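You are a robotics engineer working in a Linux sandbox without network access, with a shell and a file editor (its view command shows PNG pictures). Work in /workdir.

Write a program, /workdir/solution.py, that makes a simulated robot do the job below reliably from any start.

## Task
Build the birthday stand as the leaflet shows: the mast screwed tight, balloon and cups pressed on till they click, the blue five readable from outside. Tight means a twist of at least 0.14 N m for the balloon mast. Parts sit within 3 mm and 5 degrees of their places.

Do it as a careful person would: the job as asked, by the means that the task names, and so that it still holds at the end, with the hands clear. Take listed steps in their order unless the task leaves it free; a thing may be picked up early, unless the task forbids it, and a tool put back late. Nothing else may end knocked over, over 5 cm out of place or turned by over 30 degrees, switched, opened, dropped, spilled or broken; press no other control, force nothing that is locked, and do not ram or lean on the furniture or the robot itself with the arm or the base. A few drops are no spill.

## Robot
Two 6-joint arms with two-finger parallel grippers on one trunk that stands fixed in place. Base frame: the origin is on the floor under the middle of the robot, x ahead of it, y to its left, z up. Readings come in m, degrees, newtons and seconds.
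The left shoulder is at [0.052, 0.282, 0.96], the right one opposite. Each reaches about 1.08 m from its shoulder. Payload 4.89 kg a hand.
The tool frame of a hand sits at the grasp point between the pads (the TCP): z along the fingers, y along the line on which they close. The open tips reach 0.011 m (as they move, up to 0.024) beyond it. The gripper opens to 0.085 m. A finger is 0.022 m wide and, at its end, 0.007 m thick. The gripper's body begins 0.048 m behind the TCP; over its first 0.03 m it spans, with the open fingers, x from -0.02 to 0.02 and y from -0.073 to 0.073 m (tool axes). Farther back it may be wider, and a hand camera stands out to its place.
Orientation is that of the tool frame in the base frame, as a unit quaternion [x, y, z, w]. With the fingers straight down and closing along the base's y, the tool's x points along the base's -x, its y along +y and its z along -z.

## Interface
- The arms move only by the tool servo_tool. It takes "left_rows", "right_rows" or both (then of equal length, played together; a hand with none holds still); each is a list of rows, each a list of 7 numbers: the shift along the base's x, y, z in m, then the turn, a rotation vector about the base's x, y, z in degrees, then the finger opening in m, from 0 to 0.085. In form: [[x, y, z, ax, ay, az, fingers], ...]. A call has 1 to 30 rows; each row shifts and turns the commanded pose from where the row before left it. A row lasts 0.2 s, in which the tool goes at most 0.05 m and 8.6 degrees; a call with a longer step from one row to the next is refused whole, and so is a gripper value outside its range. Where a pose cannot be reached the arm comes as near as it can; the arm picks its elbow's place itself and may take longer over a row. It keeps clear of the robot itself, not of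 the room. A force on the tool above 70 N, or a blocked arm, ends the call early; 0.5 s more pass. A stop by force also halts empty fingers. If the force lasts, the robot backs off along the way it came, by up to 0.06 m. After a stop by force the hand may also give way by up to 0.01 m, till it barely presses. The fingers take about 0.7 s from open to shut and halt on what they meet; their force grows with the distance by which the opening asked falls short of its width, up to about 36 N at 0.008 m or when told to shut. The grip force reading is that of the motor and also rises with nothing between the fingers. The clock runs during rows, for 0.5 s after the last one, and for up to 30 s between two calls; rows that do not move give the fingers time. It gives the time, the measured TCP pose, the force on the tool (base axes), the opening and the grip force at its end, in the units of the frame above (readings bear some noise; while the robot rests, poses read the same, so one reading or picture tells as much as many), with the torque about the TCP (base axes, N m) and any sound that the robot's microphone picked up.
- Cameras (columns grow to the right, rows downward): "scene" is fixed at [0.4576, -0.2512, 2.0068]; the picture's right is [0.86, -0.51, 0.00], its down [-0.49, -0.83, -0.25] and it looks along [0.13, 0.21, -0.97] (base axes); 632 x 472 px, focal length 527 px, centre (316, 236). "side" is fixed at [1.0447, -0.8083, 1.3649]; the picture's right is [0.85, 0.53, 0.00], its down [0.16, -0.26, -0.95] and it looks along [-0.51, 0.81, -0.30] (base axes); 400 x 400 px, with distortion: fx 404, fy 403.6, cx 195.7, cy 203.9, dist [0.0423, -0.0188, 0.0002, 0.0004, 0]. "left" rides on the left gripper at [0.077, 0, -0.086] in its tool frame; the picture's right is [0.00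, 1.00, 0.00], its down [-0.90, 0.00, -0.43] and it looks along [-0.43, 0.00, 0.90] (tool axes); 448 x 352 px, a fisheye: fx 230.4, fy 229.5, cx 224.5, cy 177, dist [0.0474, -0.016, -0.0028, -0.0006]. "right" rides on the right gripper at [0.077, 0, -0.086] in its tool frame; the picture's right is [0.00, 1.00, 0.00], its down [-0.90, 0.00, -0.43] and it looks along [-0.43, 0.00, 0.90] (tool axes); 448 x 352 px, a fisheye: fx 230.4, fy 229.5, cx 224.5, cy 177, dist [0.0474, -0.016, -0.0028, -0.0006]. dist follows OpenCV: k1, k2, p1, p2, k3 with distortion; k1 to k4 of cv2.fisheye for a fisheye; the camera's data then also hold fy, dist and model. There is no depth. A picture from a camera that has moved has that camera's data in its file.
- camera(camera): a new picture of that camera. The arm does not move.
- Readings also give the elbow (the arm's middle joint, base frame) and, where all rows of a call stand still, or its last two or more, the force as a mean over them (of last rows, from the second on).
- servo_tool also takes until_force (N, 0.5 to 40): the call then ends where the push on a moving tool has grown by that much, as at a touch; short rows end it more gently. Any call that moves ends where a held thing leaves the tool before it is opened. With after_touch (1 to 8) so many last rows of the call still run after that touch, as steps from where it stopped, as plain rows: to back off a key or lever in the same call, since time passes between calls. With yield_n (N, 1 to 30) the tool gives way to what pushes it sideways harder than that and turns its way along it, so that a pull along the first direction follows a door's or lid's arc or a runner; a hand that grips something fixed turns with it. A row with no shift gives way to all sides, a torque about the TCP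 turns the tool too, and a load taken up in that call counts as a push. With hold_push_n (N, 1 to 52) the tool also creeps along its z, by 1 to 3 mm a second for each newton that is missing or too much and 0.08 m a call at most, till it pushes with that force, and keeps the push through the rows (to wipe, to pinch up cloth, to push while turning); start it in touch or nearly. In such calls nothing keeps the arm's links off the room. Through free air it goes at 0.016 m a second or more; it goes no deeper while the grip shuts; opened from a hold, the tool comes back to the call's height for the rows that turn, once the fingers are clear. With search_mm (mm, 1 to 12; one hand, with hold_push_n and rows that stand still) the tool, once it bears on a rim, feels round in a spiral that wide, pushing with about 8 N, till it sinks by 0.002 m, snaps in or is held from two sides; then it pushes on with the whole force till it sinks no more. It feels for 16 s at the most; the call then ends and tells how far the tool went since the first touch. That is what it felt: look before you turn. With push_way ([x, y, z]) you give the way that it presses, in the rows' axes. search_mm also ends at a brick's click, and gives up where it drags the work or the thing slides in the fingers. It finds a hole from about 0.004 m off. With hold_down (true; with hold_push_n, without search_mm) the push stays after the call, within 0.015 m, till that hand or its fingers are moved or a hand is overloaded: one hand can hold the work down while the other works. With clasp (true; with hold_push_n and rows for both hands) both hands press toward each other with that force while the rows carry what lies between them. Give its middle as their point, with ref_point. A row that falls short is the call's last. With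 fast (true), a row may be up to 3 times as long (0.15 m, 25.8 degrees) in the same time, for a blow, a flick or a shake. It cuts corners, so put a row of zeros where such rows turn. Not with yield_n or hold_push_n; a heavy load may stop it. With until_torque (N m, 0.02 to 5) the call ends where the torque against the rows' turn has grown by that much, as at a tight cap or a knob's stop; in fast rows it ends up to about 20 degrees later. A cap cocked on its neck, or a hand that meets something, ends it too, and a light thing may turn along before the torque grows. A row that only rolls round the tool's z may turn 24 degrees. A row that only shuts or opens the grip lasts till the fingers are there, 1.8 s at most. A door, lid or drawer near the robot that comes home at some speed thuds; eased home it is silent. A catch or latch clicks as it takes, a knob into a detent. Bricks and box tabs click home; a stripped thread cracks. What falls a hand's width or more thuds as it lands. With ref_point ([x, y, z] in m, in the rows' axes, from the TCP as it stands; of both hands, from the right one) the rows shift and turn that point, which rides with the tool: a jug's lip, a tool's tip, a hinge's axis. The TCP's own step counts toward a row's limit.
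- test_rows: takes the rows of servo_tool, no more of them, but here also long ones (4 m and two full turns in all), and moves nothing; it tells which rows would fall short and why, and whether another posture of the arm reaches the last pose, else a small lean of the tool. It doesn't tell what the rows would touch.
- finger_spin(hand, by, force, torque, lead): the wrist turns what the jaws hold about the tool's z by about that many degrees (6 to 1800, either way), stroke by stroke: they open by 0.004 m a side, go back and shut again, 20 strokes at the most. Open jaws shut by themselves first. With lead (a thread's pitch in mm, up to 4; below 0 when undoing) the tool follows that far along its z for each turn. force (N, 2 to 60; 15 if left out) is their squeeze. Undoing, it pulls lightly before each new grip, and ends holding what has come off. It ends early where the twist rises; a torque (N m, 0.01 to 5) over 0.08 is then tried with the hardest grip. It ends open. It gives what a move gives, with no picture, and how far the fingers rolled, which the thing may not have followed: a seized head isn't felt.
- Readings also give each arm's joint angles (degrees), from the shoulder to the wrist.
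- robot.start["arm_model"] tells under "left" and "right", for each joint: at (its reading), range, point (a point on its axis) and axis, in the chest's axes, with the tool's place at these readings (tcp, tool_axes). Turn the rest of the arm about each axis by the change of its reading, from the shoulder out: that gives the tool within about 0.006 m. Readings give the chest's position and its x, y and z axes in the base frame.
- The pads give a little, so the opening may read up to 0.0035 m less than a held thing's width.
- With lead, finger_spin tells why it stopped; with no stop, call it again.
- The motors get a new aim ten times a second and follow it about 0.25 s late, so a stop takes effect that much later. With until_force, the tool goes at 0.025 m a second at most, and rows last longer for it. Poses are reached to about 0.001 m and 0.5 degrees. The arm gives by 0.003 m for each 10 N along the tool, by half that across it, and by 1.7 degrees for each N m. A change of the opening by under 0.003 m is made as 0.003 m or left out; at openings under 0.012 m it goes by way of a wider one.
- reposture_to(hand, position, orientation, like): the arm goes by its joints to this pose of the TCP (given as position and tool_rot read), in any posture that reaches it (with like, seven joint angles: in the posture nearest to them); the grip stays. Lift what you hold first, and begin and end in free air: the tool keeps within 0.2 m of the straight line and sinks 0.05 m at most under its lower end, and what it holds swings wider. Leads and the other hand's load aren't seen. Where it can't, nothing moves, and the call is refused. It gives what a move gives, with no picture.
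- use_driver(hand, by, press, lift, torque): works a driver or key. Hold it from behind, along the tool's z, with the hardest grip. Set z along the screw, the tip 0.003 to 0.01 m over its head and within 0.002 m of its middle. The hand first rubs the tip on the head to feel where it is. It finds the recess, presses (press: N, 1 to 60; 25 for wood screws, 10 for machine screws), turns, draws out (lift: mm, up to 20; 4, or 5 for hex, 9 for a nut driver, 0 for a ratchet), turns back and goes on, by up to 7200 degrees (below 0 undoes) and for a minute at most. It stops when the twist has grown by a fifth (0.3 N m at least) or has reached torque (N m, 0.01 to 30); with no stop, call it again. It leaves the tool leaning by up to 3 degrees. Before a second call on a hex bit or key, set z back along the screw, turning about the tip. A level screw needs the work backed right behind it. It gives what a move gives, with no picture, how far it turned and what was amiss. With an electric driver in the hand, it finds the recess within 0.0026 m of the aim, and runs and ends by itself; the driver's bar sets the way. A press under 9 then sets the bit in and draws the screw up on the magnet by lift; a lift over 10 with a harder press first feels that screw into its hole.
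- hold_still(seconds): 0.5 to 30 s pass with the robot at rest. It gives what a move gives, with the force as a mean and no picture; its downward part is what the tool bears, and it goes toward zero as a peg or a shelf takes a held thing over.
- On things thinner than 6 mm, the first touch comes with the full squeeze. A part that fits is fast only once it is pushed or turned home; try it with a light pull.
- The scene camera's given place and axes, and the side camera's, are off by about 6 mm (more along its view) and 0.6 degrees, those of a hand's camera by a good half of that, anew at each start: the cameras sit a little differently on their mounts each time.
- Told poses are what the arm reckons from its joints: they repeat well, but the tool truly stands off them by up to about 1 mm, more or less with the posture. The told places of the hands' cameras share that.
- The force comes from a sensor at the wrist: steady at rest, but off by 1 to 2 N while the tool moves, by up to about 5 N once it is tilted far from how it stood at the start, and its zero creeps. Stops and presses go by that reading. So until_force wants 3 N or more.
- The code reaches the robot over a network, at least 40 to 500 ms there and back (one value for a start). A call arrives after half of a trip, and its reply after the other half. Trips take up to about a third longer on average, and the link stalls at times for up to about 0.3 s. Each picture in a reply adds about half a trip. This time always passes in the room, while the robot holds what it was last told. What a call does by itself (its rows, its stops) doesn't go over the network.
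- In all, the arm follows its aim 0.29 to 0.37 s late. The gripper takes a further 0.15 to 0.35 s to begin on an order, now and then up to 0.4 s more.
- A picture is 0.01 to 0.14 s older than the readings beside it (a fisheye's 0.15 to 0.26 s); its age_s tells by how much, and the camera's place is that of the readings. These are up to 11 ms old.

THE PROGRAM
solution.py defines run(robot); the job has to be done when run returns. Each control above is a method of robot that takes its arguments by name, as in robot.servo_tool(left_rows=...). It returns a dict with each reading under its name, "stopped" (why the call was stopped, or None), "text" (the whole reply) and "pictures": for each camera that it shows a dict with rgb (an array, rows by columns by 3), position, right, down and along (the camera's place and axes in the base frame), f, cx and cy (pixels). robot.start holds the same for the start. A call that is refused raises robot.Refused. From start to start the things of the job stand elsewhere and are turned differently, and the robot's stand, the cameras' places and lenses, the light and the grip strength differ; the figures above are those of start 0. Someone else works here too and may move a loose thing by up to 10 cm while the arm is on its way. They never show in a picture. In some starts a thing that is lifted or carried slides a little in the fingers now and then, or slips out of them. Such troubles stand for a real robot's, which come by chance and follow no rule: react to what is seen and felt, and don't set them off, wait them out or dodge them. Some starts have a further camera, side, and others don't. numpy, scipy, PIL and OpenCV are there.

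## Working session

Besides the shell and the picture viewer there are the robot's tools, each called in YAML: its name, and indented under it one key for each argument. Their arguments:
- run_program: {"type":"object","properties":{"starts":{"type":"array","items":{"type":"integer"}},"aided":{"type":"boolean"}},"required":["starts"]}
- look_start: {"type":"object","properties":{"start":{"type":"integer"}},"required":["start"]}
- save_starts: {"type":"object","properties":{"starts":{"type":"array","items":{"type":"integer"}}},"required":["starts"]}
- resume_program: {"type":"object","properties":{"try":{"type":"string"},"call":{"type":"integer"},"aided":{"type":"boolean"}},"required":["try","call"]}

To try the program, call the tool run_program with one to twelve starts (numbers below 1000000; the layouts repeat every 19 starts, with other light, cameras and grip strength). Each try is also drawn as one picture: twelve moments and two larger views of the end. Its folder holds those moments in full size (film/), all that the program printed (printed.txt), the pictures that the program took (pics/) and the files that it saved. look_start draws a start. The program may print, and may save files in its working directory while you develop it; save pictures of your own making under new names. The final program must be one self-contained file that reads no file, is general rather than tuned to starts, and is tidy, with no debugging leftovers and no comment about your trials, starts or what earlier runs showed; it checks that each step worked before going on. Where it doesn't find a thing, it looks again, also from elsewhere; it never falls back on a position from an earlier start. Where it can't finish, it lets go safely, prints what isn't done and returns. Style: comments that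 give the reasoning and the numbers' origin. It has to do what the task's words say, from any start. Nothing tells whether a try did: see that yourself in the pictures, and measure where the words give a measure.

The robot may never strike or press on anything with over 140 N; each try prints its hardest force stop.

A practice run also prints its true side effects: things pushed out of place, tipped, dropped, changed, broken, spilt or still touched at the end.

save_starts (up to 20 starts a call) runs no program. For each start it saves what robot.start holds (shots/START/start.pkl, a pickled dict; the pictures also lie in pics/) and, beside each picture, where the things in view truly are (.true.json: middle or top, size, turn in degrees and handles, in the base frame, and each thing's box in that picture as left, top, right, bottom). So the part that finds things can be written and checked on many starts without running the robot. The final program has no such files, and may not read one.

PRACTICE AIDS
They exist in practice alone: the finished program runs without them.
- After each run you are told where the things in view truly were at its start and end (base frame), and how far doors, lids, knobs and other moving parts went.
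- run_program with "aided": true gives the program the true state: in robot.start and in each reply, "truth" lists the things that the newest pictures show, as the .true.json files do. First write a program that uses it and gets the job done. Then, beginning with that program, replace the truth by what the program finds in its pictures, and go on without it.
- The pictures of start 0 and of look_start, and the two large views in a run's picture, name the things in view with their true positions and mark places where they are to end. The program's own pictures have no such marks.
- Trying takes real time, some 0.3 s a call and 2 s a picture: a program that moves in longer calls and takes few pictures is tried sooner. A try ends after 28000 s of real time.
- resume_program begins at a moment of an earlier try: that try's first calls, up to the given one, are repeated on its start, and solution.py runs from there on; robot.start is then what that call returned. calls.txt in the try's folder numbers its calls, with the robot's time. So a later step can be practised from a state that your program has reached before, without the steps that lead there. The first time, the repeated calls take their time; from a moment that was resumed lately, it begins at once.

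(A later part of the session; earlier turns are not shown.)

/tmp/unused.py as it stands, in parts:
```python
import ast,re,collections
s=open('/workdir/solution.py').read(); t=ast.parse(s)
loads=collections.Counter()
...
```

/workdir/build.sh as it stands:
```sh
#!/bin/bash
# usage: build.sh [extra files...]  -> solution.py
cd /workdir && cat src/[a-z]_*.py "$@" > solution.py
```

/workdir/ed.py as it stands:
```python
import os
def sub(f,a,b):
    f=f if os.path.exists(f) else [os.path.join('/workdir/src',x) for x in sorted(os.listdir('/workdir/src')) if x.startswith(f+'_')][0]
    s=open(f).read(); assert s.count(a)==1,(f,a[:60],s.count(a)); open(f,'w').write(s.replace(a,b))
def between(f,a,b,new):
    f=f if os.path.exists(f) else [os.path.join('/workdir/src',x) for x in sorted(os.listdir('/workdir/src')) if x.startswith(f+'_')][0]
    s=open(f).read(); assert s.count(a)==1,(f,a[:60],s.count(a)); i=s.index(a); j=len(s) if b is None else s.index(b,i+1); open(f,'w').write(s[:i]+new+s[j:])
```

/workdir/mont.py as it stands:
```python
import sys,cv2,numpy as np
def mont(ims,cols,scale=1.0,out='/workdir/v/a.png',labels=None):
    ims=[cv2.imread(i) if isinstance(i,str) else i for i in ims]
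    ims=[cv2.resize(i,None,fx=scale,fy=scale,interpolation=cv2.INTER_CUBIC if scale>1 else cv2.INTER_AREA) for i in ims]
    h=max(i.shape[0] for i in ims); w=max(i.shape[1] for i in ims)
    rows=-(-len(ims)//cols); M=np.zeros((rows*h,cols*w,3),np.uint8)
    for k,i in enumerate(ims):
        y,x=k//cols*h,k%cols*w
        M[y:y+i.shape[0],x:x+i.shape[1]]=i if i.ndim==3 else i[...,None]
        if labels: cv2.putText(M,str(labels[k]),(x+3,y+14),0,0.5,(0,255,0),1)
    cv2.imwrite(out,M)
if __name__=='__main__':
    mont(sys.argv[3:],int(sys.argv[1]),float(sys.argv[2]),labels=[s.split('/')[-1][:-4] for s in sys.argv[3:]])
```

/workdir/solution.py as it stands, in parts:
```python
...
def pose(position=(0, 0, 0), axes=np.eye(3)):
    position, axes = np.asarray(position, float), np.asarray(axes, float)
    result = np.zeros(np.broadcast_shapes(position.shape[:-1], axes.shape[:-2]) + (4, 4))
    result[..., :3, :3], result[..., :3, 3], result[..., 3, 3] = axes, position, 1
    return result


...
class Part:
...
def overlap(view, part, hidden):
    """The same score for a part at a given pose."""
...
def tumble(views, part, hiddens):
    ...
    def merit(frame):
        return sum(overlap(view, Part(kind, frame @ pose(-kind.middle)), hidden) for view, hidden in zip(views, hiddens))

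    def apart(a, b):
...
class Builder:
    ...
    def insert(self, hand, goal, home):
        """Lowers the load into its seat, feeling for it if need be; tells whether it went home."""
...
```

```bash
cd /workdir && python3 - <<'EOF'
import sys; sys.path.insert(0,'/workdir')
from ed import *
import glob
sub('e',"""        return sum(overlap(view, Part(kind, frame @ pose(-kind.middle)), hidden) for view, hidden in zip(views, hiddens))
""","""        guess = Part(kind, frame @ pose(-kind.middle))
        return sum(overlap(view, guess, hidden) for view, hidden in zip(views, hiddens))
""")
for f in sorted(glob.glob('src/[b-z]_*.py')):
    s=open(f).read(); open(f,'w').write('\n\n'+s.strip('\n')+'\n')
EOF
./build.sh && python3 /tmp/unused.py && awk 'length > 120' solution.py; grep -n -B3 "^# -----" solution.py | grep -v "^--" | head -30; grep -n -i -E "debug|trial|run [0-9]|start [0-9]|earlier run|todo|truth|open\(|pickle" solution.py; time python3 fake.py 1 2>&1 | tail -5
```

```text
unused: [('run', 2364)]
33-    """An arm was not moved, as it has no clear way to where it should go."""
34-
35-
36:# ---------------------------------------------------------------------------------------------
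37-# Poses and solids
38:# ---------------------------------------------------------------------------------------------
182-
183-
184-
185:# ---------------------------------------------------------------------------------------------
186-# The robot's shape and joints
187:# ---------------------------------------------------------------------------------------------
273-    return np.r_[fine, coarse], np.r_[np.zeros(len(fine)), np.full(len(coarse), 3 * MM)]
274-
275-
276:# ---------------------------------------------------------------------------------------------
277-# The kit. Sizes are in mm, measured in close pictures; each part's frame has its origin at the
278-# foot and z up the part as it stands when mounted.
279:# ---------------------------------------------------------------------------------------------
515-            + [seated(CANDLE, site) for site in ROUND_SITES])
516-
517-
518:# ---------------------------------------------------------------------------------------------
519-# Pictures
520:# ---------------------------------------------------------------------------------------------
669-        self.shown[kind.name] = np.maximum(self.shown[kind.name], self.faint.get(kind.name, 0) * where)
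670-
671-
672:# ---------------------------------------------------------------------------------------------
673-# Finding things: first roughly, by colour and outline, then closely, by their edges
892:            trials, every = random.normal(size=(500, len(step))), len(weight) // 120 + 1
894:                moved = trials @ slopes[::every].T
896:                merit = 60 * np.average(near.max(-1), 1, weight[::every]) - 0.5 * dot(trials, trials)
897:                best = trials[np.argsort(-merit)[:25]]
899:                trials = np.r_[best, np.repeat(best, 12, 0) + random.multivariate_normal(0 * step, spread, 300)]
The birthday stand is built.
real	2m21.618s
user	2m21.069s
sys	0m0.312s
```

```bash
cd /workdir && python3 - <<'EOF'
f='src/a_geometry.py'; s=open(f).read(); open(f,'w').write(s.rstrip('\n')+'\n')
f='src/e_find.py'; s=open(f).read(); open(f,'w').write(s.replace('trials','draws'))
EOF
./build.sh && sed -n 886,902p solution.py && python3 -c "import ast;ast.parse(open('solution.py').read())" && cp -r src /tmp/src_e23 && cp solution.py /tmp/solution_e23.py && wc solution.py
```

```text
        def support(moved, width):
            return suits * np.exp(-0.5 * ((moved[..., None] - offsets) / width) ** 2)

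        if first:                           # a narrowing random search, so that a near edge cannot trap the fit
            draws, every = random.normal(size=(500, len(step))), len(weight) // 120 + 1
            for width in np.geomspace(max(reach / 4, 1), 1, 4):
                moved = draws @ slopes[::every].T
                near = suits[::every] * np.exp(-0.5 * ((moved[..., None] - offsets[::every]) / width) ** 2)
                merit = 60 * np.average(near.max(-1), 1, weight[::every]) - 0.5 * dot(draws, draws)
                best = draws[np.argsort(-merit)[:25]]
                spread = np.linalg.inv(np.eye(len(step)) * 4 + slopes.T @ slopes / (len(slopes) * width ** 2) * 2)
                draws = np.r_[best, np.repeat(best, 12, 0) + random.multivariate_normal(0 * step, spread, 300)]
            step = best[0]
        for width in (1.3, 1.0, 0.8):
            near = support(slopes @ step, width)
            trust = 0.5 * weight * near.max(1)
  2371  15442 124707 solution.py
```

run_program:
  starts: [100,101,102,103,104,105,106,107,108,109]
  aided: false

```text
start 100: the program ran to its end; ended at 1713 s after 843 calls; force stops 0; side effects: none; picture: runs/040_start100/film.png
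truly, at the start (base frame, m): birthday stand middle [0.692, 0.051, 0.989], turned -45.0 degrees; birthday candle middle [0.462, 0.127, 1.021], turned -45.0 degrees; birthday candle middle [0.501, 0.166, 1.021], turned -45.0 degrees; birthday candle middle [0.541, 0.206, 1.021], turned -45.0 degrees; birthday candle middle [0.581, 0.245, 1.021], turned -45.0 degrees; birthday candle middle [0.62, 0.285, 1.021], turned -45.0 degrees; wooden five middle [0.85, 0.107, 1.004], turned 57.0 degrees; wooden heart middle [0.76, -0.139, 1.003], turned -54.0 degrees; wooden star middle [0.801, -0.109, 1.004], turned -54.0 degrees; candle cup middle [0.525, -0.002, 0.985], turned 96.0 degrees; candle cup middle [0.576, -0.047, 0.985], turned 53.0 degrees; candle cup middle [0.696, 0.299, 0.985], turned 143.0 degrees; candle cup middle [0.404, 0.159, 0.985], turned -87.0 degrees; candle cup middle [0.523, 0.291, 0.985], turned 118.0 degrees; balloon mast middle [1.005, -0.029, 0.982], turned -50.0 degrees; wooden balloon middle [0.906, -0.088, 0.989], turned 151.0 degrees
truly, at the end (base frame, m): birthday stand middle [0.691, 0.053, 0.989], turned -45.0 degrees; birthday candle middle [0.773, 0.011, 1.044], turned -18.0 degrees; birthday candle middle [0.757, 0.118, 1.044], turned 28.0 degrees; birthday candle middle [0.677, -0.037, 1.044], turned 170.0 degrees; birthday candle middle [0.6, 0.039, 1.044], turned -70.0 degrees; birthday candle middle [0.65, 0.135, 1.044], turned -88.0 degrees; wooden five middle [0.626, -0.012, 1.015], turned -45.0 degrees; wooden heart middle [0.706, 0.144, 1.009], turned 171.0 degrees; wooden star middle [0.782, 0.068, 1.01], turned 100.0 degrees; candle cup middle [0.773, 0.011, 0.998], turned -152.0 degrees; candle cup middle [0.756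, 0.118, 0.998], turned 142.0 degrees; candle cup middle [0.677, -0.038, 0.997], turned 92.0 degrees; candle cup middle [0.6, 0.039, 0.997], turned 58.0 degrees; candle cup middle [0.65, 0.135, 0.998], turned 86.0 degrees; balloon mast middle [0.691, 0.053, 1.052], turned 92.0 degrees; wooden balloon middle [0.691, 0.053, 1.123], turned 87.0 degrees
Trying again: the grip on the cup missed.
The birthday stand is built.

start 101: the program ran to its end; ended at 1491 s after 822 calls; force stops 0; side effects: none; picture: runs/040_start101/film.png
truly, at the start (base frame, m): birthday stand middle [0.635, -0.03, 0.989], turned -45.0 degrees; birthday candle middle [0.408, 0.042, 1.021], turned -42.0 degrees; birthday candle middle [0.445, 0.084, 1.021], turned -42.0 degrees; birthday candle middle [0.482, 0.126, 1.021], turned -42.0 degrees; birthday candle middle [0.52, 0.168, 1.021], turned -42.0 degrees; birthday candle middle [0.557, 0.209, 1.021], turned -42.0 degrees; wooden five middle [0.574, -0.18, 1.004], turned -2.0 degrees; wooden heart middle [0.723, -0.237, 1.003], turned -50.0 degrees; wooden star middle [0.761, -0.205, 1.004], turned -50.0 degrees; candle cup middle [0.691, 0.15, 0.985], turned -145.0 degrees; candle cup middle [0.567, 0.3, 0.985], turned 91.0 degrees; candle cup middle [0.609, 0.21, 0.989], turned -31.0 degrees; candle cup middle [0.39, -0.02, 0.985], turned -87.0 degrees; candle cup middle [0.752, 0.079, 0.985], turned -88.0 degrees; balloon mast middle [0.908, -0.014, 0.982], turned 68.0 degrees; wooden balloon middle [0.876, -0.128, 0.989], turned 22.0 degrees
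truly, at the end (base frame, m): birthday stand middle [0.633, -0.03, 0.989], turned -46.0 degrees; birthday candle middle [0.592, 0.052, 1.044], turned -154.0 degrees; birthday candle middle [0.542, -0.043, 1.044], turned 176.0 degrees; birthday candle middle [0.617, -0.121, 1.044], turned 40.0 degrees; birthday candle middle [0.698, 0.034, 1.044], turned 29.0 degrees; birthday candle middle [0.714, -0.073, 1.044], turned 44.0 degrees; wooden five middle [0.567, -0.095, 1.015], turned -45.0 degrees; wooden heart middle [0.648, 0.06, 1.009], turned -10.0 degrees; wooden star middle [0.723, -0.017, 1.01], turned -81.0 degrees; candle cup middle [0.541, -0.044, 0.997], turned 88.0 degrees; candle cup middle [0.592, 0.052, 0.997], turned 165.0 degrees; candle cup middle [0.617, -0.121, 0.998], turned 143.0 degrees; candle cup middle [0.714, -0.073, 0.998], turned -129.0 degrees; candle cup middle [0.698, 0.034, 0.997], turned -90.0 degrees; balloon mast middle [0.633, -0.03, 1.052], turned -138.0 degrees; wooden balloon middle [0.633, -0.03, 1.123], turned 58.0 degrees
Trying again: the views of the mast disagree.
The birthday stand is built.

start 102: the program ran to its end; ended at 1482 s after 830 calls; force stops 0; side effects: none; picture: runs/040_start102/film.png
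truly, at the start (base frame, m): birthday stand middle [0.704, -0.041, 0.989], turned -43.0 degrees; birthday candle middle [0.462, 0.056, 1.021], turned -45.0 degrees; birthday candle middle [0.501, 0.095, 1.021], turned -45.0 degrees; birthday candle middle [0.541, 0.135, 1.021], turned -45.0 degrees; birthday candle middle [0.581, 0.175, 1.021], turned -45.0 degrees; birthday candle middle [0.62, 0.214, 1.021], turned -45.0 degrees; wooden five middle [0.838, -0.273, 1.004], turned -157.0 degrees; wooden heart middle [0.877, -0.124, 1.003], turned -49.0 degrees; wooden star middle [0.915, -0.091, 1.004], turned -49.0 degrees; candle cup middle [0.501, 0.016, 0.99], turned -45.0 degrees; candle cup middle [0.511, 0.187, 0.985], turned 122.0 degrees; candle cup middle [0.765, 0.176, 0.985], turned 156.0 degrees; candle cup middle [0.422, 0.113, 0.985], turned -13.0 degrees; candle cup middle [0.443, -0.007, 0.985], turned 20.0 degrees; balloon mast middle [0.86, 0.053, 0.982], turned 70.0 degrees; wooden balloon middle [0.929, -0.276, 0.989], turned -111.0 degrees
truly, at the end (base frame, m): birthday stand middle [0.704, -0.04, 0.989], turned -42.0 degrees; birthday candle middle [0.765, 0.029, 1.044], turned -145.0 degrees; birthday candle middle [0.695, -0.131, 1.044], turned 36.0 degrees; birthday candle middle [0.658, 0.04, 1.044], turned -134.0 degrees; birthday candle middle [0.789, -0.077, 1.044], turned 5.0 degrees; birthday candle middle [0.615, -0.059, 1.044], turned -67.0 degrees; wooden five middle [0.643, -0.108, 1.015], turned -42.0 degrees; wooden heart middle [0.713, 0.052, 1.009], turned -6.0 degrees; wooden star middle [0.794, -0.02, 1.01], turned -77.0 degrees; candle cup middle [0.658, 0.04, 0.998], turned -174.0 degrees; candle cup middle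 [0.766, 0.029, 0.997], turned 78.0 degrees; candle cup middle [0.695, -0.131, 0.997], turned 150.0 degrees; candle cup middle [0.788, -0.077, 0.998], turned 154.0 degrees; candle cup middle [0.614, -0.059, 0.997], turned -148.0 degrees; balloon mast middle [0.704, -0.04, 1.052], turned 38.0 degrees; wooden balloon middle [0.704, -0.04, 1.123], turned 121.0 degrees
Trying again: lifting the mast was stopped: stopped in row 4 (left hand): the held thing left the tool; the commanded pose is now the measured one.
The birthday stand is built.

start 103: the program ran to its end; ended at 1646 s after 837 calls; force stops 0; side effects: none; picture: runs/040_start103/film.png
truly, at the start (base frame, m): birthday stand middle [0.622, -0.047, 0.989], turned -51.0 degrees; birthday candle middle [0.391, 0.056, 1.021], turned -45.0 degrees; birthday candle middle [0.431, 0.095, 1.021], turned -45.0 degrees; birthday candle middle [0.47, 0.135, 1.021], turned -45.0 degrees; birthday candle middle [0.51, 0.175, 1.021], turned -45.0 degrees; birthday candle middle [0.549, 0.214, 1.021], turned -45.0 degrees; wooden five middle [0.862, -0.064, 1.004], turned 9.0 degrees; wooden heart middle [0.712, -0.232, 1.003], turned -38.0 degrees; wooden star middle [0.743, -0.193, 1.004], turned -38.0 degrees; candle cup middle [0.402, -0.017, 0.985], turned 126.0 degrees; candle cup middle [0.802, 0.057, 0.985], turned -76.0 degrees; candle cup middle [0.49, 0.249, 0.985], turned -161.0 degrees; candle cup middle [0.315, 0.045, 0.985], turned -174.0 degrees; candle cup middle [0.609, 0.338, 0.985], turned 1.0 degrees; balloon mast middle [0.705, 0.166, 0.982], turned 164.0 degrees; wooden balloon middle [0.902, -0.175, 0.989], turned -152.0 degrees
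truly, at the end (base frame, m): birthday stand middle [0.612, -0.037, 0.989], turned -59.0 degrees; birthday candle middle [0.681, -0.098, 1.044], turned -142.0 degrees; birthday candle middle [0.591, 0.053, 1.044], turned -4.0 degrees; birthday candle middle [0.576, -0.122, 1.044], turned 156.0 degrees; birthday candle middle [0.52, -0.029, 1.044], turned 154.0 degrees; birthday candle middle [0.691, 0.01, 1.044], turned 150.0 degrees; wooden five middle [0.533, -0.084, 1.015], turned -59.0 degrees; wooden heart middle [0.648, 0.048, 1.009], turned 157.0 degrees; wooden star middle [0.703, -0.045, 1.01], turned 85.0 degrees; candle cup middle [0.52, -0.029, 0.998], turned -66.0 degrees; candle cup middle [0.681, -0.097, 0.997], turned -70.0 degrees; candle cup middle [0.591, 0.053, 0.998], turned -134.0 degrees; candle cup middle [0.691, 0.01, 0.998], turned -103.0 degrees; candle cup middle [0.576, -0.122, 0.998], turned -68.0 degrees; balloon mast middle [0.612, -0.037, 1.052], turned 165.0 degrees; wooden balloon middle [0.612, -0.037, 1.123], turned 92.0 degrees
Trying again: the mast was not yet tight.
The birthday stand is built.

start 104: the program ran to its end; ended at 1603 s after 872 calls; force stops 0; side effects: none; picture: runs/040_start104/film.png
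truly, at the start (base frame, m): birthday stand middle [0.636, -0.038, 0.989], turned -47.0 degrees; birthday candle middle [0.413, 0.046, 1.021], turned -42.0 degrees; birthday candle middle [0.45, 0.088, 1.021], turned -42.0 degrees; birthday candle middle [0.488, 0.13, 1.021], turned -42.0 degrees; birthday candle middle [0.525, 0.172, 1.021], turned -42.0 degrees; birthday candle middle [0.562, 0.214, 1.021], turned -42.0 degrees; wooden five middle [0.898, -0.202, 1.004], turned 82.0 degrees; wooden heart middle [0.778, -0.17, 1.003], turned -46.0 degrees; wooden star middle [0.814, -0.135, 1.004], turned -46.0 degrees; candle cup middle [0.378, 0.122, 0.985], turned 36.0 degrees; candle cup middle [0.459, 0.195, 0.985], turned -11.0 degrees; candle cup middle [0.467, -0.09, 0.985], turned -161.0 degrees; candle cup middle [0.356, 0.01, 0.985], turned 71.0 degrees; candle cup middle [0.628, 0.256, 0.985], turned -179.0 degrees; balloon mast middle [0.787, -0.268, 0.982], turned 162.0 degrees; wooden balloon middle [0.886, -0.099, 0.989], turned 157.0 degrees
truly, at the end (base frame, m): birthday stand middle [0.636, -0.038, 0.989], turned -47.0 degrees; birthday candle middle [0.545, -0.049, 1.044], turned -64.0 degrees; birthday candle middle [0.598, 0.045, 1.044], turned -121.0 degrees; birthday candle middle [0.716, -0.083, 1.044], turned -37.0 degrees; birthday candle middle [0.704, 0.024, 1.044], turned 31.0 degrees; birthday candle middle [0.618, -0.129, 1.044], turned 168.0 degrees; wooden five middle [0.569, -0.101, 1.015], turned -47.0 degrees; wooden heart middle [0.654, 0.052, 1.009], turned -11.0 degrees; wooden star middle [0.728, -0.028, 1.01], turned 97.0 degrees; candle cup middle [0.717, -0.083, 0.997], turned -57.0 degrees; candle cup middle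 [0.704, 0.024, 0.997], turned -148.0 degrees; candle cup middle [0.598, 0.045, 0.998], turned -93.0 degrees; candle cup middle [0.545, -0.049, 0.997], turned -72.0 degrees; candle cup middle [0.618, -0.129, 0.998], turned -115.0 degrees; balloon mast middle [0.636, -0.038, 1.052], turned 77.0 degrees; wooden balloon middle [0.636, -0.038, 1.123], turned -133.0 degrees
Trying again: the mast is not home.
The birthday stand is built.

start 105: the program ran to its end; ended at 1468 s after 806 calls; force stops 0; side effects: none; picture: runs/040_start105/film.png
truly, at the start (base frame, m): birthday stand middle [0.645, -0.027, 0.989], turned -51.0 degrees; birthday candle middle [0.391, 0.056, 1.021], turned -45.0 degrees; birthday candle middle [0.431, 0.095, 1.021], turned -45.0 degrees; birthday candle middle [0.47, 0.135, 1.021], turned -45.0 degrees; birthday candle middle [0.51, 0.175, 1.021], turned -45.0 degrees; birthday candle middle [0.549, 0.214, 1.021], turned -45.0 degrees; wooden five middle [0.513, -0.115, 1.004], turned 137.0 degrees; wooden heart middle [0.721, -0.217, 1.003], turned -50.0 degrees; wooden star middle [0.759, -0.185, 1.004], turned -50.0 degrees; candle cup middle [0.379, 0.124, 0.985], turned -135.0 degrees; candle cup middle [0.442, -0.063, 0.985], turned -174.0 degrees; candle cup middle [0.633, 0.234, 0.985], turned -85.0 degrees; candle cup middle [0.47, 0.218, 0.985], turned -173.0 degrees; candle cup middle [0.683, 0.191, 0.985], turned -12.0 degrees; balloon mast middle [0.873, -0.284, 0.982], turned -146.0 degrees; wooden balloon middle [0.867, -0.125, 0.989], turned 47.0 degrees
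truly, at the end (base frame, m): birthday stand middle [0.645, -0.028, 0.989], turned -51.0 degrees; birthday candle middle [0.621, -0.116, 1.044], turned 7.0 degrees; birthday candle middle [0.722, -0.078, 1.044], turned -138.0 degrees; birthday candle middle [0.613, 0.058, 1.044], turned -143.0 degrees; birthday candle middle [0.717, 0.03, 1.044], turned -71.0 degrees; birthday candle middle [0.554, -0.032, 1.044], turned 178.0 degrees; wooden five middle [0.574, -0.085, 1.015], turned -51.0 degrees; wooden heart middle [0.67, 0.061, 1.009], turned 165.0 degrees; wooden star middle [0.737, -0.024, 1.01], turned -88.0 degrees; candle cup middle [0.621, -0.116, 0.998], turned 25.0 degrees; candle cup middle [0.722, -0.078, 0.998], turned 105.0 degrees; candle cup middle [0.613, 0.058, 0.998], turned -31.0 degrees; candle cup middle [0.717, 0.03, 0.998], turned 153.0 degrees; candle cup middle [0.554, -0.032, 0.998], turned -158.0 degrees; balloon mast middle [0.645, -0.028, 1.052], turned 141.0 degrees; wooden balloon middle [0.645, -0.028, 1.123], turned -171.0 degrees
The birthday stand is built.

start 106: the program ran to its end; ended at 1771 s after 895 calls; force stops 0; side effects: none; picture: runs/040_start106/film.png
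truly, at the start (base frame, m): birthday stand middle [0.621, -0.05, 0.989], turned -49.0 degrees; birthday candle middle [0.401, 0.051, 1.021], turned -45.0 degrees; birthday candle middle [0.44, 0.091, 1.021], turned -45.0 degrees; birthday candle middle [0.48, 0.13, 1.021], turned -45.0 degrees; birthday candle middle [0.52, 0.169, 1.021], turned -45.0 degrees; birthday candle middle [0.56, 0.209, 1.021], turned -45.0 degrees; wooden five middle [0.771, -0.308, 1.004], turned 66.0 degrees; wooden heart middle [0.729, -0.239, 1.003], turned -46.0 degrees; wooden star middle [0.764, -0.204, 1.004], turned -46.0 degrees; candle cup middle [0.508, 0.245, 0.985], turned -54.0 degrees; candle cup middle [0.414, -0.013, 0.989], turned 48.0 degrees; candle cup middle [0.423, 0.156, 0.985], turned -133.0 degrees; candle cup middle [0.766, 0.054, 0.985], turned -33.0 degrees; candle cup middle [0.694, 0.269, 0.985], turned 141.0 degrees; balloon mast middle [0.888, -0.205, 0.982], turned 10.0 degrees; wooden balloon middle [0.814, -0.118, 0.989], turned 27.0 degrees
truly, at the end (base frame, m): birthday stand middle [0.621, -0.05, 0.989], turned -49.0 degrees; birthday candle middle [0.69, 0.01, 1.044], turned -163.0 degrees; birthday candle middle [0.529, -0.059, 1.044], turned -175.0 degrees; birthday candle middle [0.7, -0.098, 1.044], turned -144.0 degrees; birthday candle middle [0.585, 0.035, 1.044], turned -95.0 degrees; birthday candle middle [0.6, -0.14, 1.044], turned 165.0 degrees; wooden five middle [0.552, -0.111, 1.015], turned -48.0 degrees; wooden heart middle [0.642, 0.039, 1.009], turned -13.0 degrees; wooden star middle [0.713, -0.042, 1.01], turned 95.0 degrees; candle cup middle [0.529, -0.059, 0.998], turned -40.0 degrees; candle cup middle [0.601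, -0.14, 0.997], turned 18.0 degrees; candle cup middle [0.69, 0.01, 0.997], turned 179.0 degrees; candle cup middle [0.7, -0.097, 0.998], turned 87.0 degrees; candle cup middle [0.585, 0.034, 0.998], turned 30.0 degrees; balloon mast middle [0.621, -0.05, 1.052], turned -9.0 degrees; wooden balloon middle [0.621, -0.05, 1.123], turned -135.0 degrees
Trying again: the views of the stand disagree.
Trying again: the views of the stand disagree.
Trying again: the views of the stand disagree.
The birthday stand is built.

start 107: the program ran to its end; ended at 1757 s after 850 calls; force stops 0; side effects: none; picture: runs/040_start107/film.png
truly, at the start (base frame, m): birthday stand middle [0.674, 0.023, 0.989], turned -43.0 degrees; birthday candle middle [0.426, 0.091, 1.021], turned -45.0 degrees; birthday candle middle [0.466, 0.131, 1.021], turned -45.0 degrees; birthday candle middle [0.506, 0.17, 1.021], turned -45.0 degrees; birthday candle middle [0.545, 0.21, 1.021], turned -45.0 degrees; birthday candle middle [0.585, 0.25, 1.021], turned -45.0 degrees; wooden five middle [0.59, -0.1, 1.004], turned -59.0 degrees; wooden heart middle [0.844, -0.171, 1.003], turned -26.0 degrees; wooden star middle [0.865, -0.126, 1.004], turned -26.0 degrees; candle cup middle [0.512, 0.24, 0.985], turned 130.0 degrees; candle cup middle [0.339, 0.087, 0.985], turned 109.0 degrees; candle cup middle [0.405, 0.142, 0.985], turned -148.0 degrees; candle cup middle [0.462, 0.215, 0.985], turned 55.0 degrees; candle cup middle [0.524, -0.06, 0.985], turned -128.0 degrees; balloon mast middle [0.87, 0.031, 0.982], turned 111.0 degrees; wooden balloon middle [0.889, -0.037, 0.989], turned 40.0 degrees
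truly, at the end (base frame, m): birthday stand middle [0.673, 0.021, 0.989], turned -45.0 degrees; birthday candle middle [0.755, -0.02, 1.044], turned 13.0 degrees; birthday candle middle [0.737, 0.086, 1.044], turned 168.0 degrees; birthday candle middle [0.582, 0.005, 1.044], turned 174.0 degrees; birthday candle middle [0.659, -0.07, 1.044], turned 172.0 degrees; birthday candle middle [0.63, 0.103, 1.044], turned 8.0 degrees; wooden five middle [0.608, -0.044, 1.015], turned -45.0 degrees; wooden heart middle [0.687, 0.112, 1.009], turned -9.0 degrees; wooden star middle [0.763, 0.036, 1.01], turned 99.0 degrees; candle cup middle [0.659, -0.07, 0.998], turned -144.0 degrees; candle cup middle [0.737, 0.086, 0.998], turned -114.0 degrees; candle cup middle [0.582, 0.006, 0.998], turned 36.0 degrees; candle cup middle [0.63, 0.102, 0.997], turned -7.0 degrees; candle cup middle [0.755, -0.02, 0.997], turned -109.0 degrees; balloon mast middle [0.673, 0.021, 1.052], turned -3.0 degrees; wooden balloon middle [0.673, 0.021, 1.123], turned 84.0 degrees
Trying again: the views of the stand disagree.
The birthday stand is built.

start 108: the program ran to its end; ended at 1838 s after 871 calls; force stops 0; side effects: none; picture: runs/040_start108/film.png
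truly, at the start (base frame, m): birthday stand middle [0.635, -0.03, 0.989], turned -45.0 degrees; birthday candle middle [0.43, 0.073, 1.021], turned -43.0 degrees; birthday candle middle [0.468, 0.114, 1.021], turned -43.0 degrees; birthday candle middle [0.506, 0.155, 1.021], turned -43.0 degrees; birthday candle middle [0.544, 0.196, 1.021], turned -43.0 degrees; birthday candle middle [0.582, 0.238, 1.021], turned -43.0 degrees; wooden five middle [0.563, -0.198, 1.004], turned -124.0 degrees; wooden heart middle [0.758, -0.245, 1.003], turned -8.0 degrees; wooden star middle [0.765, -0.196, 1.004], turned -8.0 degrees; candle cup middle [0.392, 0.145, 0.985], turned -154.0 degrees; candle cup middle [0.51, 0.255, 0.985], turned -117.0 degrees; candle cup middle [0.799, -0.086, 0.985], turned 19.0 degrees; candle cup middle [0.361, 0.047, 0.985], turned -142.0 degrees; candle cup middle [0.452, -0.059, 0.985], turned -122.0 degrees; balloon mast middle [0.884, -0.078, 0.982], turned -103.0 degrees; wooden balloon middle [0.778, 0.08, 0.989], turned 18.0 degrees
truly, at the end (base frame, m): birthday stand middle [0.633, -0.031, 0.989], turned -45.0 degrees; birthday candle middle [0.543, -0.045, 1.044], turned -48.0 degrees; birthday candle middle [0.618, -0.122, 1.044], turned 177.0 degrees; birthday candle middle [0.715, -0.073, 1.044], turned 84.0 degrees; birthday candle middle [0.591, 0.051, 1.044], turned -144.0 degrees; birthday candle middle [0.699, 0.034, 1.044], turned 35.0 degrees; wooden five middle [0.568, -0.096, 1.015], turned -44.0 degrees; wooden heart middle [0.647, 0.06, 1.009], turned -8.0 degrees; wooden star middle [0.724, -0.017, 1.01], turned 100.0 degrees; candle cup middle [0.715, -0.073, 0.998], turned 34.0 degrees; candle cup middle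 [0.542, -0.046, 0.997], turned 1.0 degrees; candle cup middle [0.619, -0.122, 0.997], turned -30.0 degrees; candle cup middle [0.698, 0.034, 0.998], turned -52.0 degrees; candle cup middle [0.591, 0.051, 0.997], turned -48.0 degrees; balloon mast middle [0.633, -0.031, 1.052], turned -160.0 degrees; wooden balloon middle [0.633, -0.031, 1.123], turned 91.0 degrees
Trying again: the views of the stand disagree.
Trying again: the views of the stand disagree.
The birthday stand is built.

start 109: the program ran to its end; ended at 1539 s after 836 calls; force stops 0; side effects: none; picture: runs/040_start109/film.png
truly, at the start (base frame, m): birthday stand middle [0.686, 0.035, 0.989], turned 139.0 degrees; birthday candle middle [0.391, 0.056, 1.021], turned -45.0 degrees; birthday candle middle [0.431, 0.095, 1.021], turned -45.0 degrees; birthday candle middle [0.47, 0.135, 1.021], turned -45.0 degrees; birthday candle middle [0.51, 0.175, 1.021], turned -45.0 degrees; birthday candle middle [0.549, 0.214, 1.021], turned -45.0 degrees; wooden five middle [0.752, -0.267, 1.004], turned 156.0 degrees; wooden heart middle [0.7, -0.211, 1.003], turned -41.0 degrees; wooden star middle [0.733, -0.173, 1.004], turned -41.0 degrees; candle cup middle [0.384, 0.142, 0.985], turned 149.0 degrees; candle cup middle [0.535, -0.091, 0.985], turned -143.0 degrees; candle cup middle [0.529, 0.273, 0.985], turned -81.0 degrees; candle cup middle [0.635, -0.152, 0.985], turned -55.0 degrees; candle cup middle [0.44, -0.068, 0.985], turned -47.0 degrees; balloon mast middle [0.842, -0.114, 0.982], turned 9.0 degrees; wooden balloon middle [0.97, -0.079, 0.989], turned -69.0 degrees
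truly, at the end (base frame, m): birthday stand middle [0.685, 0.036, 0.989], turned 139.0 degrees; birthday candle middle [0.693, 0.128, 1.044], turned -79.0 degrees; birthday candle middle [0.774, 0.056, 1.044], turned 5.0 degrees; birthday candle middle [0.732, -0.043, 1.044], turned -167.0 degrees; birthday candle middle [0.6, 0.072, 1.044], turned 60.0 degrees; birthday candle middle [0.624, -0.034, 1.044], turned -134.0 degrees; wooden five middle [0.746, 0.105, 1.015], turned 139.0 degrees; wooden heart middle [0.677, -0.056, 1.009], turned -5.0 degrees; wooden star middle [0.595, 0.016, 1.01], turned -77.0 degrees; candle cup middle [0.693, 0.128, 0.997], turned 161.0 degrees; candle cup middle [0.6, 0.072, 0.998], turned 58.0 degrees; candle cup middle [0.732, -0.043, 0.998], turned 80.0 degrees; candle cup middle [0.775, 0.056, 0.997], turned -88.0 degrees; candle cup middle [0.624, -0.033, 0.998], turned 139.0 degrees; balloon mast middle [0.685, 0.036, 1.052], turned 100.0 degrees; wooden balloon middle [0.685, 0.036, 1.123], turned 48.0 degrees
The birthday stand is built.
```

```bash
cd /workdir; ls runs/040_start103 runs/040_start103/film; ls runs/040_start103/pics | head; head -c 1500 runs/040_start103/calls.txt; grep -n "finger_spin" runs/040_start10*/calls.txt | cut -c1-260
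```

```text
runs/040_start103:
calls.txt
film
film.png
pics
printed.txt
solution.py

runs/040_start103/film:
00_0s.png
01_44s.png
02_90s.png
03_145s.png
04_409s.png
05_583s.png
06_750s.png
07_916s.png
08_1103s.png
09_1296s.png
10_1485s.png
11_1646s.png
000_left.json
000_left.png
000_right.json
000_right.png
000_scene.json
000_scene.png
000_side.json
000_side.png
005_scene.json
005_scene.png
1 2.4 s servo_tool
2 4.8 s servo_tool
3 5.8 s servo_tool
4 5.9 s camera
5 12.2 s servo_tool
6 13.2 s servo_tool
7 18.6 s servo_tool
8 19.7 s servo_tool
9 19.8 s camera
10 23.0 s servo_tool
11 24.1 s servo_tool
12 24.2 s camera
13 28.0 s servo_tool
14 29.1 s servo_tool
15 29.2 s camera
16 32.7 s servo_tool
17 33.9 s servo_tool
18 33.9 s camera
19 38.0 s servo_tool
20 39.0 s servo_tool
21 42.6 s servo_tool
22 43.8 s servo_tool
23 43.9 s camera
24 47.8 s servo_tool
25 49.0 s servo_tool
26 49.1 s camera
27 52.4 s servo_tool
28 53.6 s servo_tool
29 53.7 s camera
30 57.0 s servo_tool
31 58.2 s servo_tool
32 58.3 s camera
33 60.0 s servo_tool
34 64.7 s servo_tool
35 65.7 s servo_tool
36 65.8 s camera
37 67.0 s servo_tool
38 68.0 s servo_tool
39 69.0 s servo_tool
40 69.1 s camera
41 78.3 s servo_tool
42 79.3 s servo_tool
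43 82.7 s servo_tool
44 83.9 s servo_tool
45 84.0 s camera
46 90.2 s servo_tool
47 91.2 s servo_tool
48 92.7 s servo_tool
49 95.2 s servo_tool
50 98.4 s servo_tool
51 99.6 s servo_tool
52 99.7 s camera
53 101.3 s servo_tool
54 102.3 s servo_tool
55 104.8 s servo_tool
56 106.5 s servo_tool
57 108.1 s servo_tool
58 110.3 s servo_tool
59 114.7 s servo_tool
60 116.5 s servo_tool
61 120.1 s servo_tool
62 121.3 s servo_tool
63 121.4 s camera
64 122.9 s servo_tool
65 123.0 s camera
66 124.2 s servo_tool
67 125.2 s servo_tool
68 127.8 s servo_tool
69 129.2 s servo_tool
70 130.6 s servo_tool
71 132.3 s servo_tool
72 135.8 s servo_tool
73 136.8 s servo_tool
74 138.8 s servo_toruns/040_start100/calls.txt:89:89 215.9 s finger_spin
runs/040_start100/calls.txt:90:90 258.2 s finger_spin
runs/040_start100/calls.txt:91:91 273.2 s finger_spin
runs/040_start101/calls.txt:104:104 233.4 s finger_spin
runs/040_start101/calls.txt:105:105 283.5 s finger_spin
runs/040_start102/calls.txt:112:112 230.7 s finger_spin
runs/040_start102/calls.txt:113:113 278.5 s finger_spin
runs/040_start103/calls.txt:89:89 202.9 s finger_spin
runs/040_start103/calls.txt:90:90 255.0 s finger_spin
runs/040_start103/calls.txt:91:91 320.7 s finger_spin
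runs/040_start103/calls.txt:92:92 336.4 s finger_spin
runs/040_start103/calls.txt:93:93 338.7 s finger_spin
runs/040_start103/calls.txt:117:117 399.0 s finger_spin
runs/040_start104/calls.txt:87:87 182.1 s finger_spin
runs/040_start104/calls.txt:88:88 184.4 s finger_spin
runs/040_start104/calls.txt:89:89 186.6 s finger_spin
runs/040_start104/calls.txt:90:90 188.9 s finger_spin
runs/040_start104/calls.txt:91:91 191.1 s finger_spin
runs/040_start104/calls.txt:156:156 350.1 s finger_spin
runs/040_start104/calls.txt:157:157 400.6 s finger_spin
runs/040_start105/calls.txt:88:88 202.1 s finger_spin
runs/040_start105/calls.txt:89:89 250.9 s finger_spin
runs/040_start106/calls.txt:187:187 415.4 s finger_spin
runs/040_start106/calls.txt:188:188 458.0 s finger_spin
runs/040_start106/calls.txt:189:189 480.8 s finger_spin
runs/040_start107/calls.txt:120:120 285.8 s finger_spin
runs/040_start107/calls.txt:121:121 328.1 s finger_spin
runs/040_start107/calls.txt:122:122 365.2 s finger_spin
runs/040_start108/calls.txt:152:152 352.6 s finger_spin
runs/040_start108/calls.txt:153:153 401.3 s finger_spin
runs/040_start109/calls.txt:94:94 210.0 s finger_spin
runs/040_start109/calls.txt:95:95 252.1 s finger_spin
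runs/040_start109/calls.txt:96:96 265.1 s finger_spin
```

View /workdir/runs/040_start103/film.png

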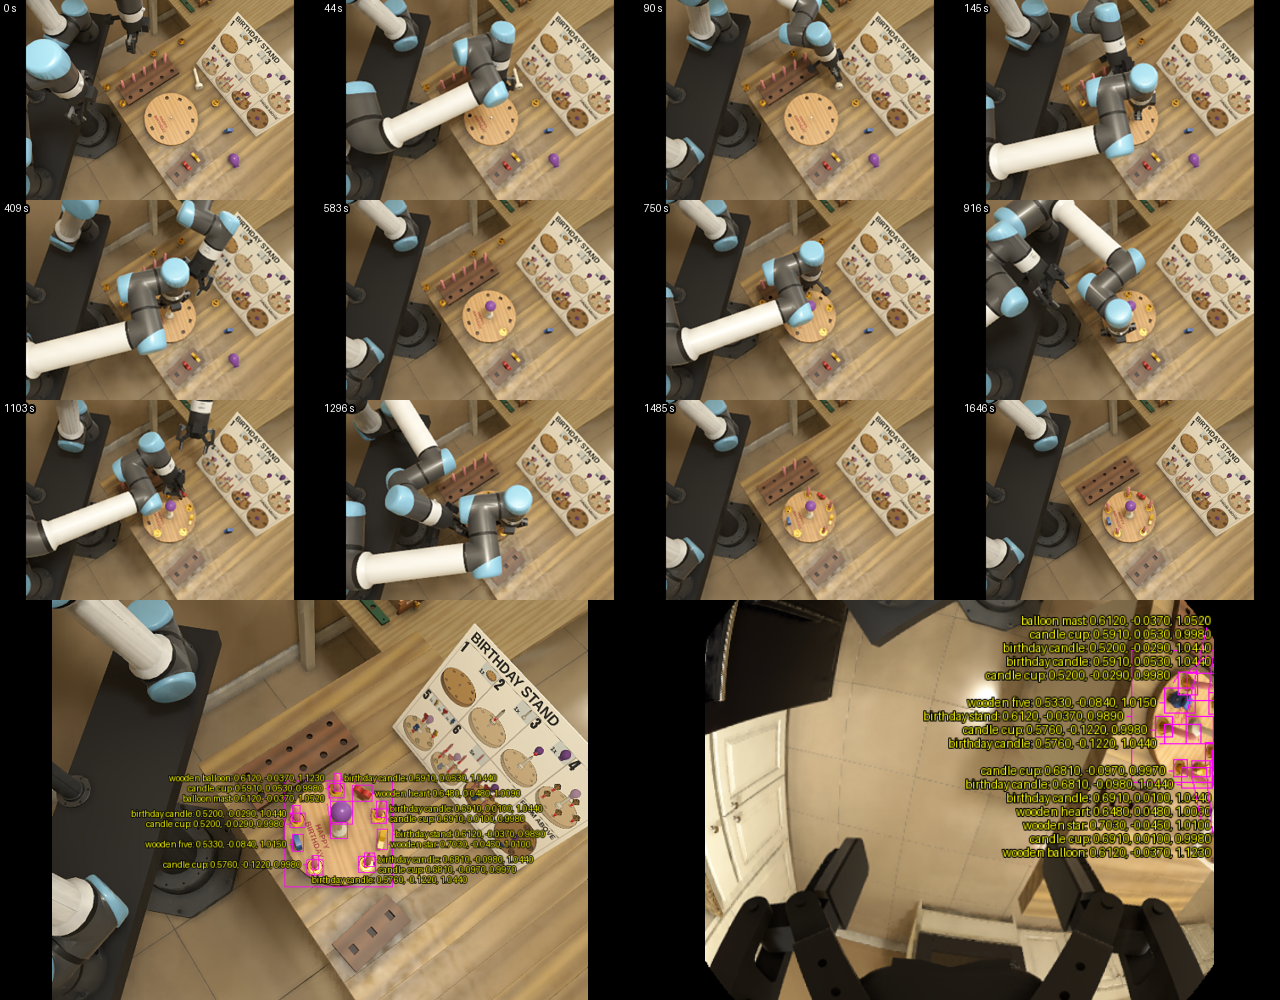

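```bash
cd /workdir && cat lib.py replay.py | head -120; cat exp/dbg.py; ls runs/040_start106/pics | head -90 | tr '\n' ' '; cat runs/040_start106/pics/009_*.json 2>/dev/null | head -40
```

```text
import glob,sys,pickle,json
for _f in sorted(glob.glob('/workdir/src/[a-z]_*.py')):
    exec(compile(open(_f).read(),_f,'exec'))
from mont import mont
np.set_printoptions(precision=3,suppress=True,linewidth=170)
def bgr(p): return np.ascontiguousarray((p['rgb'] if isinstance(p,dict) else p)[...,::-1])
from data import *
KINDS={k.name:k for k in (MAST,BALLOON,CUP,CANDLE,STAR,HEART,FIVE,LEAFLET)}
def P(p): return None if p is None else Part(KINDS[p[0]],p[1].copy(),*p[2:])
class Stub:
    Refused=Exception
    def __init__(s,reading,pic=None): s.start=reading; s.pic=pic
    def camera(s,camera): return dict(pictures={camera:s.pic})
    def servo_tool(s,**k): return dict(s.start,stopped=None)
def eyes_at(rec):
    st=rec['state']; a=Arms(Stub(st['reading'],rec.get('pic'))); t=Table(st['level']); t.stand=st['stand']; t.leaflet=P(st['leaflet'])
    t.racks={RACKS[i]:Part(RACKS[i],p) for i,p in st['racks'].items()}; t.loose=[P(p) for p in st['loose']]; t.mounted=[P(p) for p in st['mounted']]
    t.emptied=st.get('emptied',[]); a.load={h:P(p) for h,p in st['load'].items()}; e=Eyes(a,t); e.trim=dict(st['trim']); return e
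def load(run): return pickle.load(open(glob.glob(f'/workdir/runs/{run}*/log.pkl')[0],'rb'))
def view_of(L,i):
    v=eyes_at(L[i]).look(*L[i]['args'][:2]); v.truth=L[i]['truth']; return v
def args_of(L,rec,e):
    def dec(x):
        if isinstance(x,list): return [dec(y) for y in x]
        if isinstance(x,tuple) and x[0]=='view': return view_of(L,x[1])
        if isinstance(x,tuple) and x[0]=='part':
            p=P(x[1]); return next((q for q in e.table.loose+e.table.mounted if q.kind is p.kind and np.allclose(q.pose,p.pose)),p)
        return collections.Counter(g.kind for g in leaflet_steps())-collections.Counter(g.kind for g in e.table.mounted) if x is None else x
    return [dec(x) for x in rec['args']]
def panel(v,part,size=300,name=None,grow=1.4):
    half=grow*part.kind.radius*v.scale(part.middle); a=crop(v,part.middle,half,size,[part])
    import copy; w=copy.copy(v); w.rgb=evid(v,[name or part.kind.name])[...,::-1].astype(np.float32); return [a,crop(w,part.middle,half,size,[part])]
def truth_err(v,part):
    c=[t for t in v.truth if NAMES.get(t['name'])==part.kind.name]
    if not c: return None
    mid=carry(part.pose,(part.kind.skin.min(0)+part.kind.skin.max(0))/2*[0,0,1]); t=min(c,key=lambda t:length(np.array(t['centre'])-mid))
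    return (mid-t['centre'])*1000,float(angle(z_axis(part.pose),UP))-t['tilt'],(float(heading(part.pose[:3,0]))-t['yaw']+180)%360-180


# ---- development harness (not part of the program) ----
import pickle as _pk, time as _tm, traceback as _tb
np.set_printoptions(precision=4, suppress=True, linewidth=160)
_LOG = []
_KINDS = {k.name: k for k in (MAST, BALLOON, CUP, CANDLE, STAR, HEART, FIVE)}
_NM = {'birthday stand': 'stand', 'birthday candle': 'candle', 'wooden five': 'five', 'wooden heart': 'heart', 'wooden star': 'star', 'candle cup': 'cup', 'balloon mast': 'mast', 'wooden balloon': 'balloon'}
class _Spy:
    def __init__(s, robot):
        s.r, s.start, s.Refused, s.n, s.truth, s.npic, s.t = robot, robot.start, robot.Refused, 0, [], 0, 0
    def __getattr__(s, name):
        def f(**k):
            r = getattr(s.r, name)(**k); s.n += 1
            if name == 'camera':
                s.truth = r.get('truth', []); s.pic = r['pictures'][k['camera']]
            else:
                s.t = r['t']; h = k.get('hand') or ('left' if 'left_rows' in k else 'right')
                opts = {a: b for a, b in k.items() if not a.endswith('rows') and a != 'push_way'}
                if opts or r['stopped'] or r.get('heard'):
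                    print(f'   #{s.n} t{r["t"]:.0f} {h[0]} {opts} p{np.array(r[h + "_position"])} F{r[h + "_force"]} w{r[h + "_gripper_width"]}', r.get('heard', ''), (r['stopped'] or '').split(': ', 1)[-1][:60], r.get('fingers rolled', ''))
            return r
        return f
def _P(p): return None if p is None else (p.kind.name, p.pose.copy(), p.score, p.sunk)
def _state(e):
    t = e.table
    return dict(level=t.level, stand=None if t.stand is None else t.stand.copy(), leaflet=_P(t.leaflet), racks={RACKS.index(k): v.pose for k, v in t.racks.items()},
                emptied=list(t.emptied), loose=[_P(p) for p in t.loose], mounted=[_P(p) for p in t.mounted], trim=dict(e.trim), reading={k: v for k, v in e.arms.reading.items() if k not in ('pictures', 'text', 'truth')},
                load={h: _P(p) for h, p in e.arms.load.items()})
def _near(spy, part):
    c = [t for t in spy.truth if _NM.get(t['name']) == part.kind.name]
    if not c: return ''
    mid = carry(part.pose, (part.kind.skin.min(0) + part.kind.skin.max(0)) / 2 * [0, 0, 1])
    t = min(c, key=lambda t: length(np.array(t['centre']) - mid))
    return f"err {np.round((mid - t['centre']) * 1000, 1)} tilt {angle(z_axis(part.pose), UP):.1f}/{t.get('tilt', 0)} yaw {heading(part.pose[:3, 0]):.0f}/{t['yaw']}"
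def _wrap(cls, name, after):
    old = getattr(cls, name)
    def new(self, *a, **k):
        e = self if cls is Eyes else self.eyes
        enc = lambda x: ('view', x.index) if isinstance(x, View) else ('part', _P(x)) if isinstance(x, Part) else [enc(y) for y in x] if isinstance(x, list) else None if isinstance(x, (dict, Kind, Option)) else x
        rec = dict(what=name, n=e.arms.robot.n, state=_state(e), args=[enc(x) for x in a]); _LOG.append(rec)
        r = old(self, *a, **k); rec['ok'] = True
        after(self, r, rec, e.arms.robot, *a); return r
    setattr(cls, name, new)
def _look(e, v, rec, spy, *a):
    v.index = len(_LOG) - 1; rec.update(pic=spy.pic, truth=spy.truth)
def _stand_err(e, spy):
    t = [t for t in spy.truth if 'stand' in t['name']]
    return f"stand {np.round((origin(e.table.stand)[:2] - t[0]['centre'][:2]) * 1000, 1)} {heading(e.table.stand[:3, 0]) - t[0]['yaw']:.1f}" if t else ''
_wrap(Eyes, 'look', _look)
_wrap(Eyes, 'survey', lambda e, r, rec, spy, *a: print(f'#{spy.n} t{spy.t:.0f} survey', ' '.join(f'{p.kind.name[:3]}{p.score * 100:.0f}' for p in e.table.loose), len(e.table.racks), _stand_err(e, spy)))
_wrap(Eyes, 'calibrate', lambda e, r, rec, spy: print('calibrated', e.table.level, _stand_err(e, spy), {h: np.round(origin(t) * 1000, 1) for h, t in e.trim.items()}))
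_wrap(Eyes, 'confirm', lambda e, r, rec, spy, *a: print(f' #{spy.n} confirm {r.kind.name} {r.score:.2f}', _near(spy, r)))
_wrap(Eyes, 'locate', lambda e, r, rec, spy, *a: print(f' #{spy.n} locate {r.score:.2f}', _near(spy, r)))
def _ml(e, r, rec, spy, hand, *a):
    p = Part(e.arms.load[hand].kind, e.arms.tool(hand) @ e.arms.load[hand].pose); d = inverse(rec['state']['load'][hand][1]) @ e.arms.load[hand].pose
    print(f' #{spy.n} in {hand} moved {np.round(origin(d) * 1000, 1)} {swing(d, STANDING):.1f}', _near(spy, p))
_wrap(Eyes, 'measure_load', _ml)
_wrap(Eyes, 'seen_home', lambda e, r, rec, spy, v, g: print(f' #{spy.n} seen_home {r}', _near(spy, Part(g.kind, e.table.stand @ g.pose)), _stand_err(e, spy)))
_wrap(Builder, 'aim', lambda b, r, rec, spy, *a: print(f' #{spy.n} aimed tilt {tilt(r):.0f}', _stand_err(b.eyes, spy)))
_wrap(Eyes, 'seen_reversed', lambda e, r, rec, spy, h, g: print(f' #{spy.n} reversed {r}', _near(spy, Part(g.kind, e.table.stand @ g.pose))))
_wrap(Builder, 'press_on', lambda b, r, rec, spy, g, s: print(f' #{spy.n} PRESSED {g.kind.name} off {r * 1000:.1f}'))
_wrap(Builder, 'mount', lambda b, r, rec, spy, g: print(f'MOUNTED {g.kind.name} felt {b.felt_home}'))
_bearing = Arms.bearing
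def _b(a, h):
    r = _bearing(a, h); print(f'   bearing {r}'); return r
Arms.bearing = _b
_run = run
_print, _lines = print, []
def print(*a):
    s = ' '.join(map(str, a)).replace('the force on the tool changed by as much as was asked; the c', 'TOUCH').replace('it sank and bears again, or is held from two sides; the comm', 'SANK'); _lines.append(s)
def run(robot):
    t0 = _tm.time()
    try:
        _run(_Spy(robot))
    except Exception:
        _print(_tb.format_exc()[-700:])
    _pk.dump(_LOG, open('log.pkl', 'wb')); open('dbg.txt', 'w').write('\n'.join(_lines) + '\n')
    _print(sum(s.startswith('Trying') for s in _lines), 'retries;', _lines[-1][:150], '; real', round(_tm.time() - t0))
000_left.json 000_left.png 000_right.json 000_right.png 000_scene.json 000_scene.png 000_side.json 000_side.png 005_scene.json 005_scene.png 012_left.json 012_left.png 016_left.json 016_left.png 020_left.json 020_left.png 023_left.json 023_left.png 030_right.json 030_right.png 035_right.json 035_right.png 038_right.json 038_right.png 042_right.json 042_right.png 048_scene.json 048_scene.png 055_left.json 055_left.png 059_left.json 059_left.png 063_left.json 063_left.png 067_left.json 067_left.png 073_right.json 073_right.png 077_right.json 077_right.png 081_right.json 081_right.png 084_right.json 084_right.png 088_scene.json 088_scene.png 094_left.json 094_left.png 098_left.json 098_left.png 101_left.json 101_left.png 105_left.json 105_left.png 111_right.json 111_right.png 114_right.json 114_right.png 118_right.json 118_right.png 121_right.json 121_right.png 126_scene.json 126_scene.png 132_left.json 132_left.png 135_left.json 135_left.png 139_left.json 139_left.png 142_left.json 142_left.png 148_right.json 148_right.png 151_right.json 151_right.png 154_right.json 154_right.png 158_right.json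 158_right.png 162_scene.json 162_scene.png 165_scene.json 165_scene.png 171_right.json 171_right.png 179_right.json 179_right.png 192_left.json 192_left.png 
```

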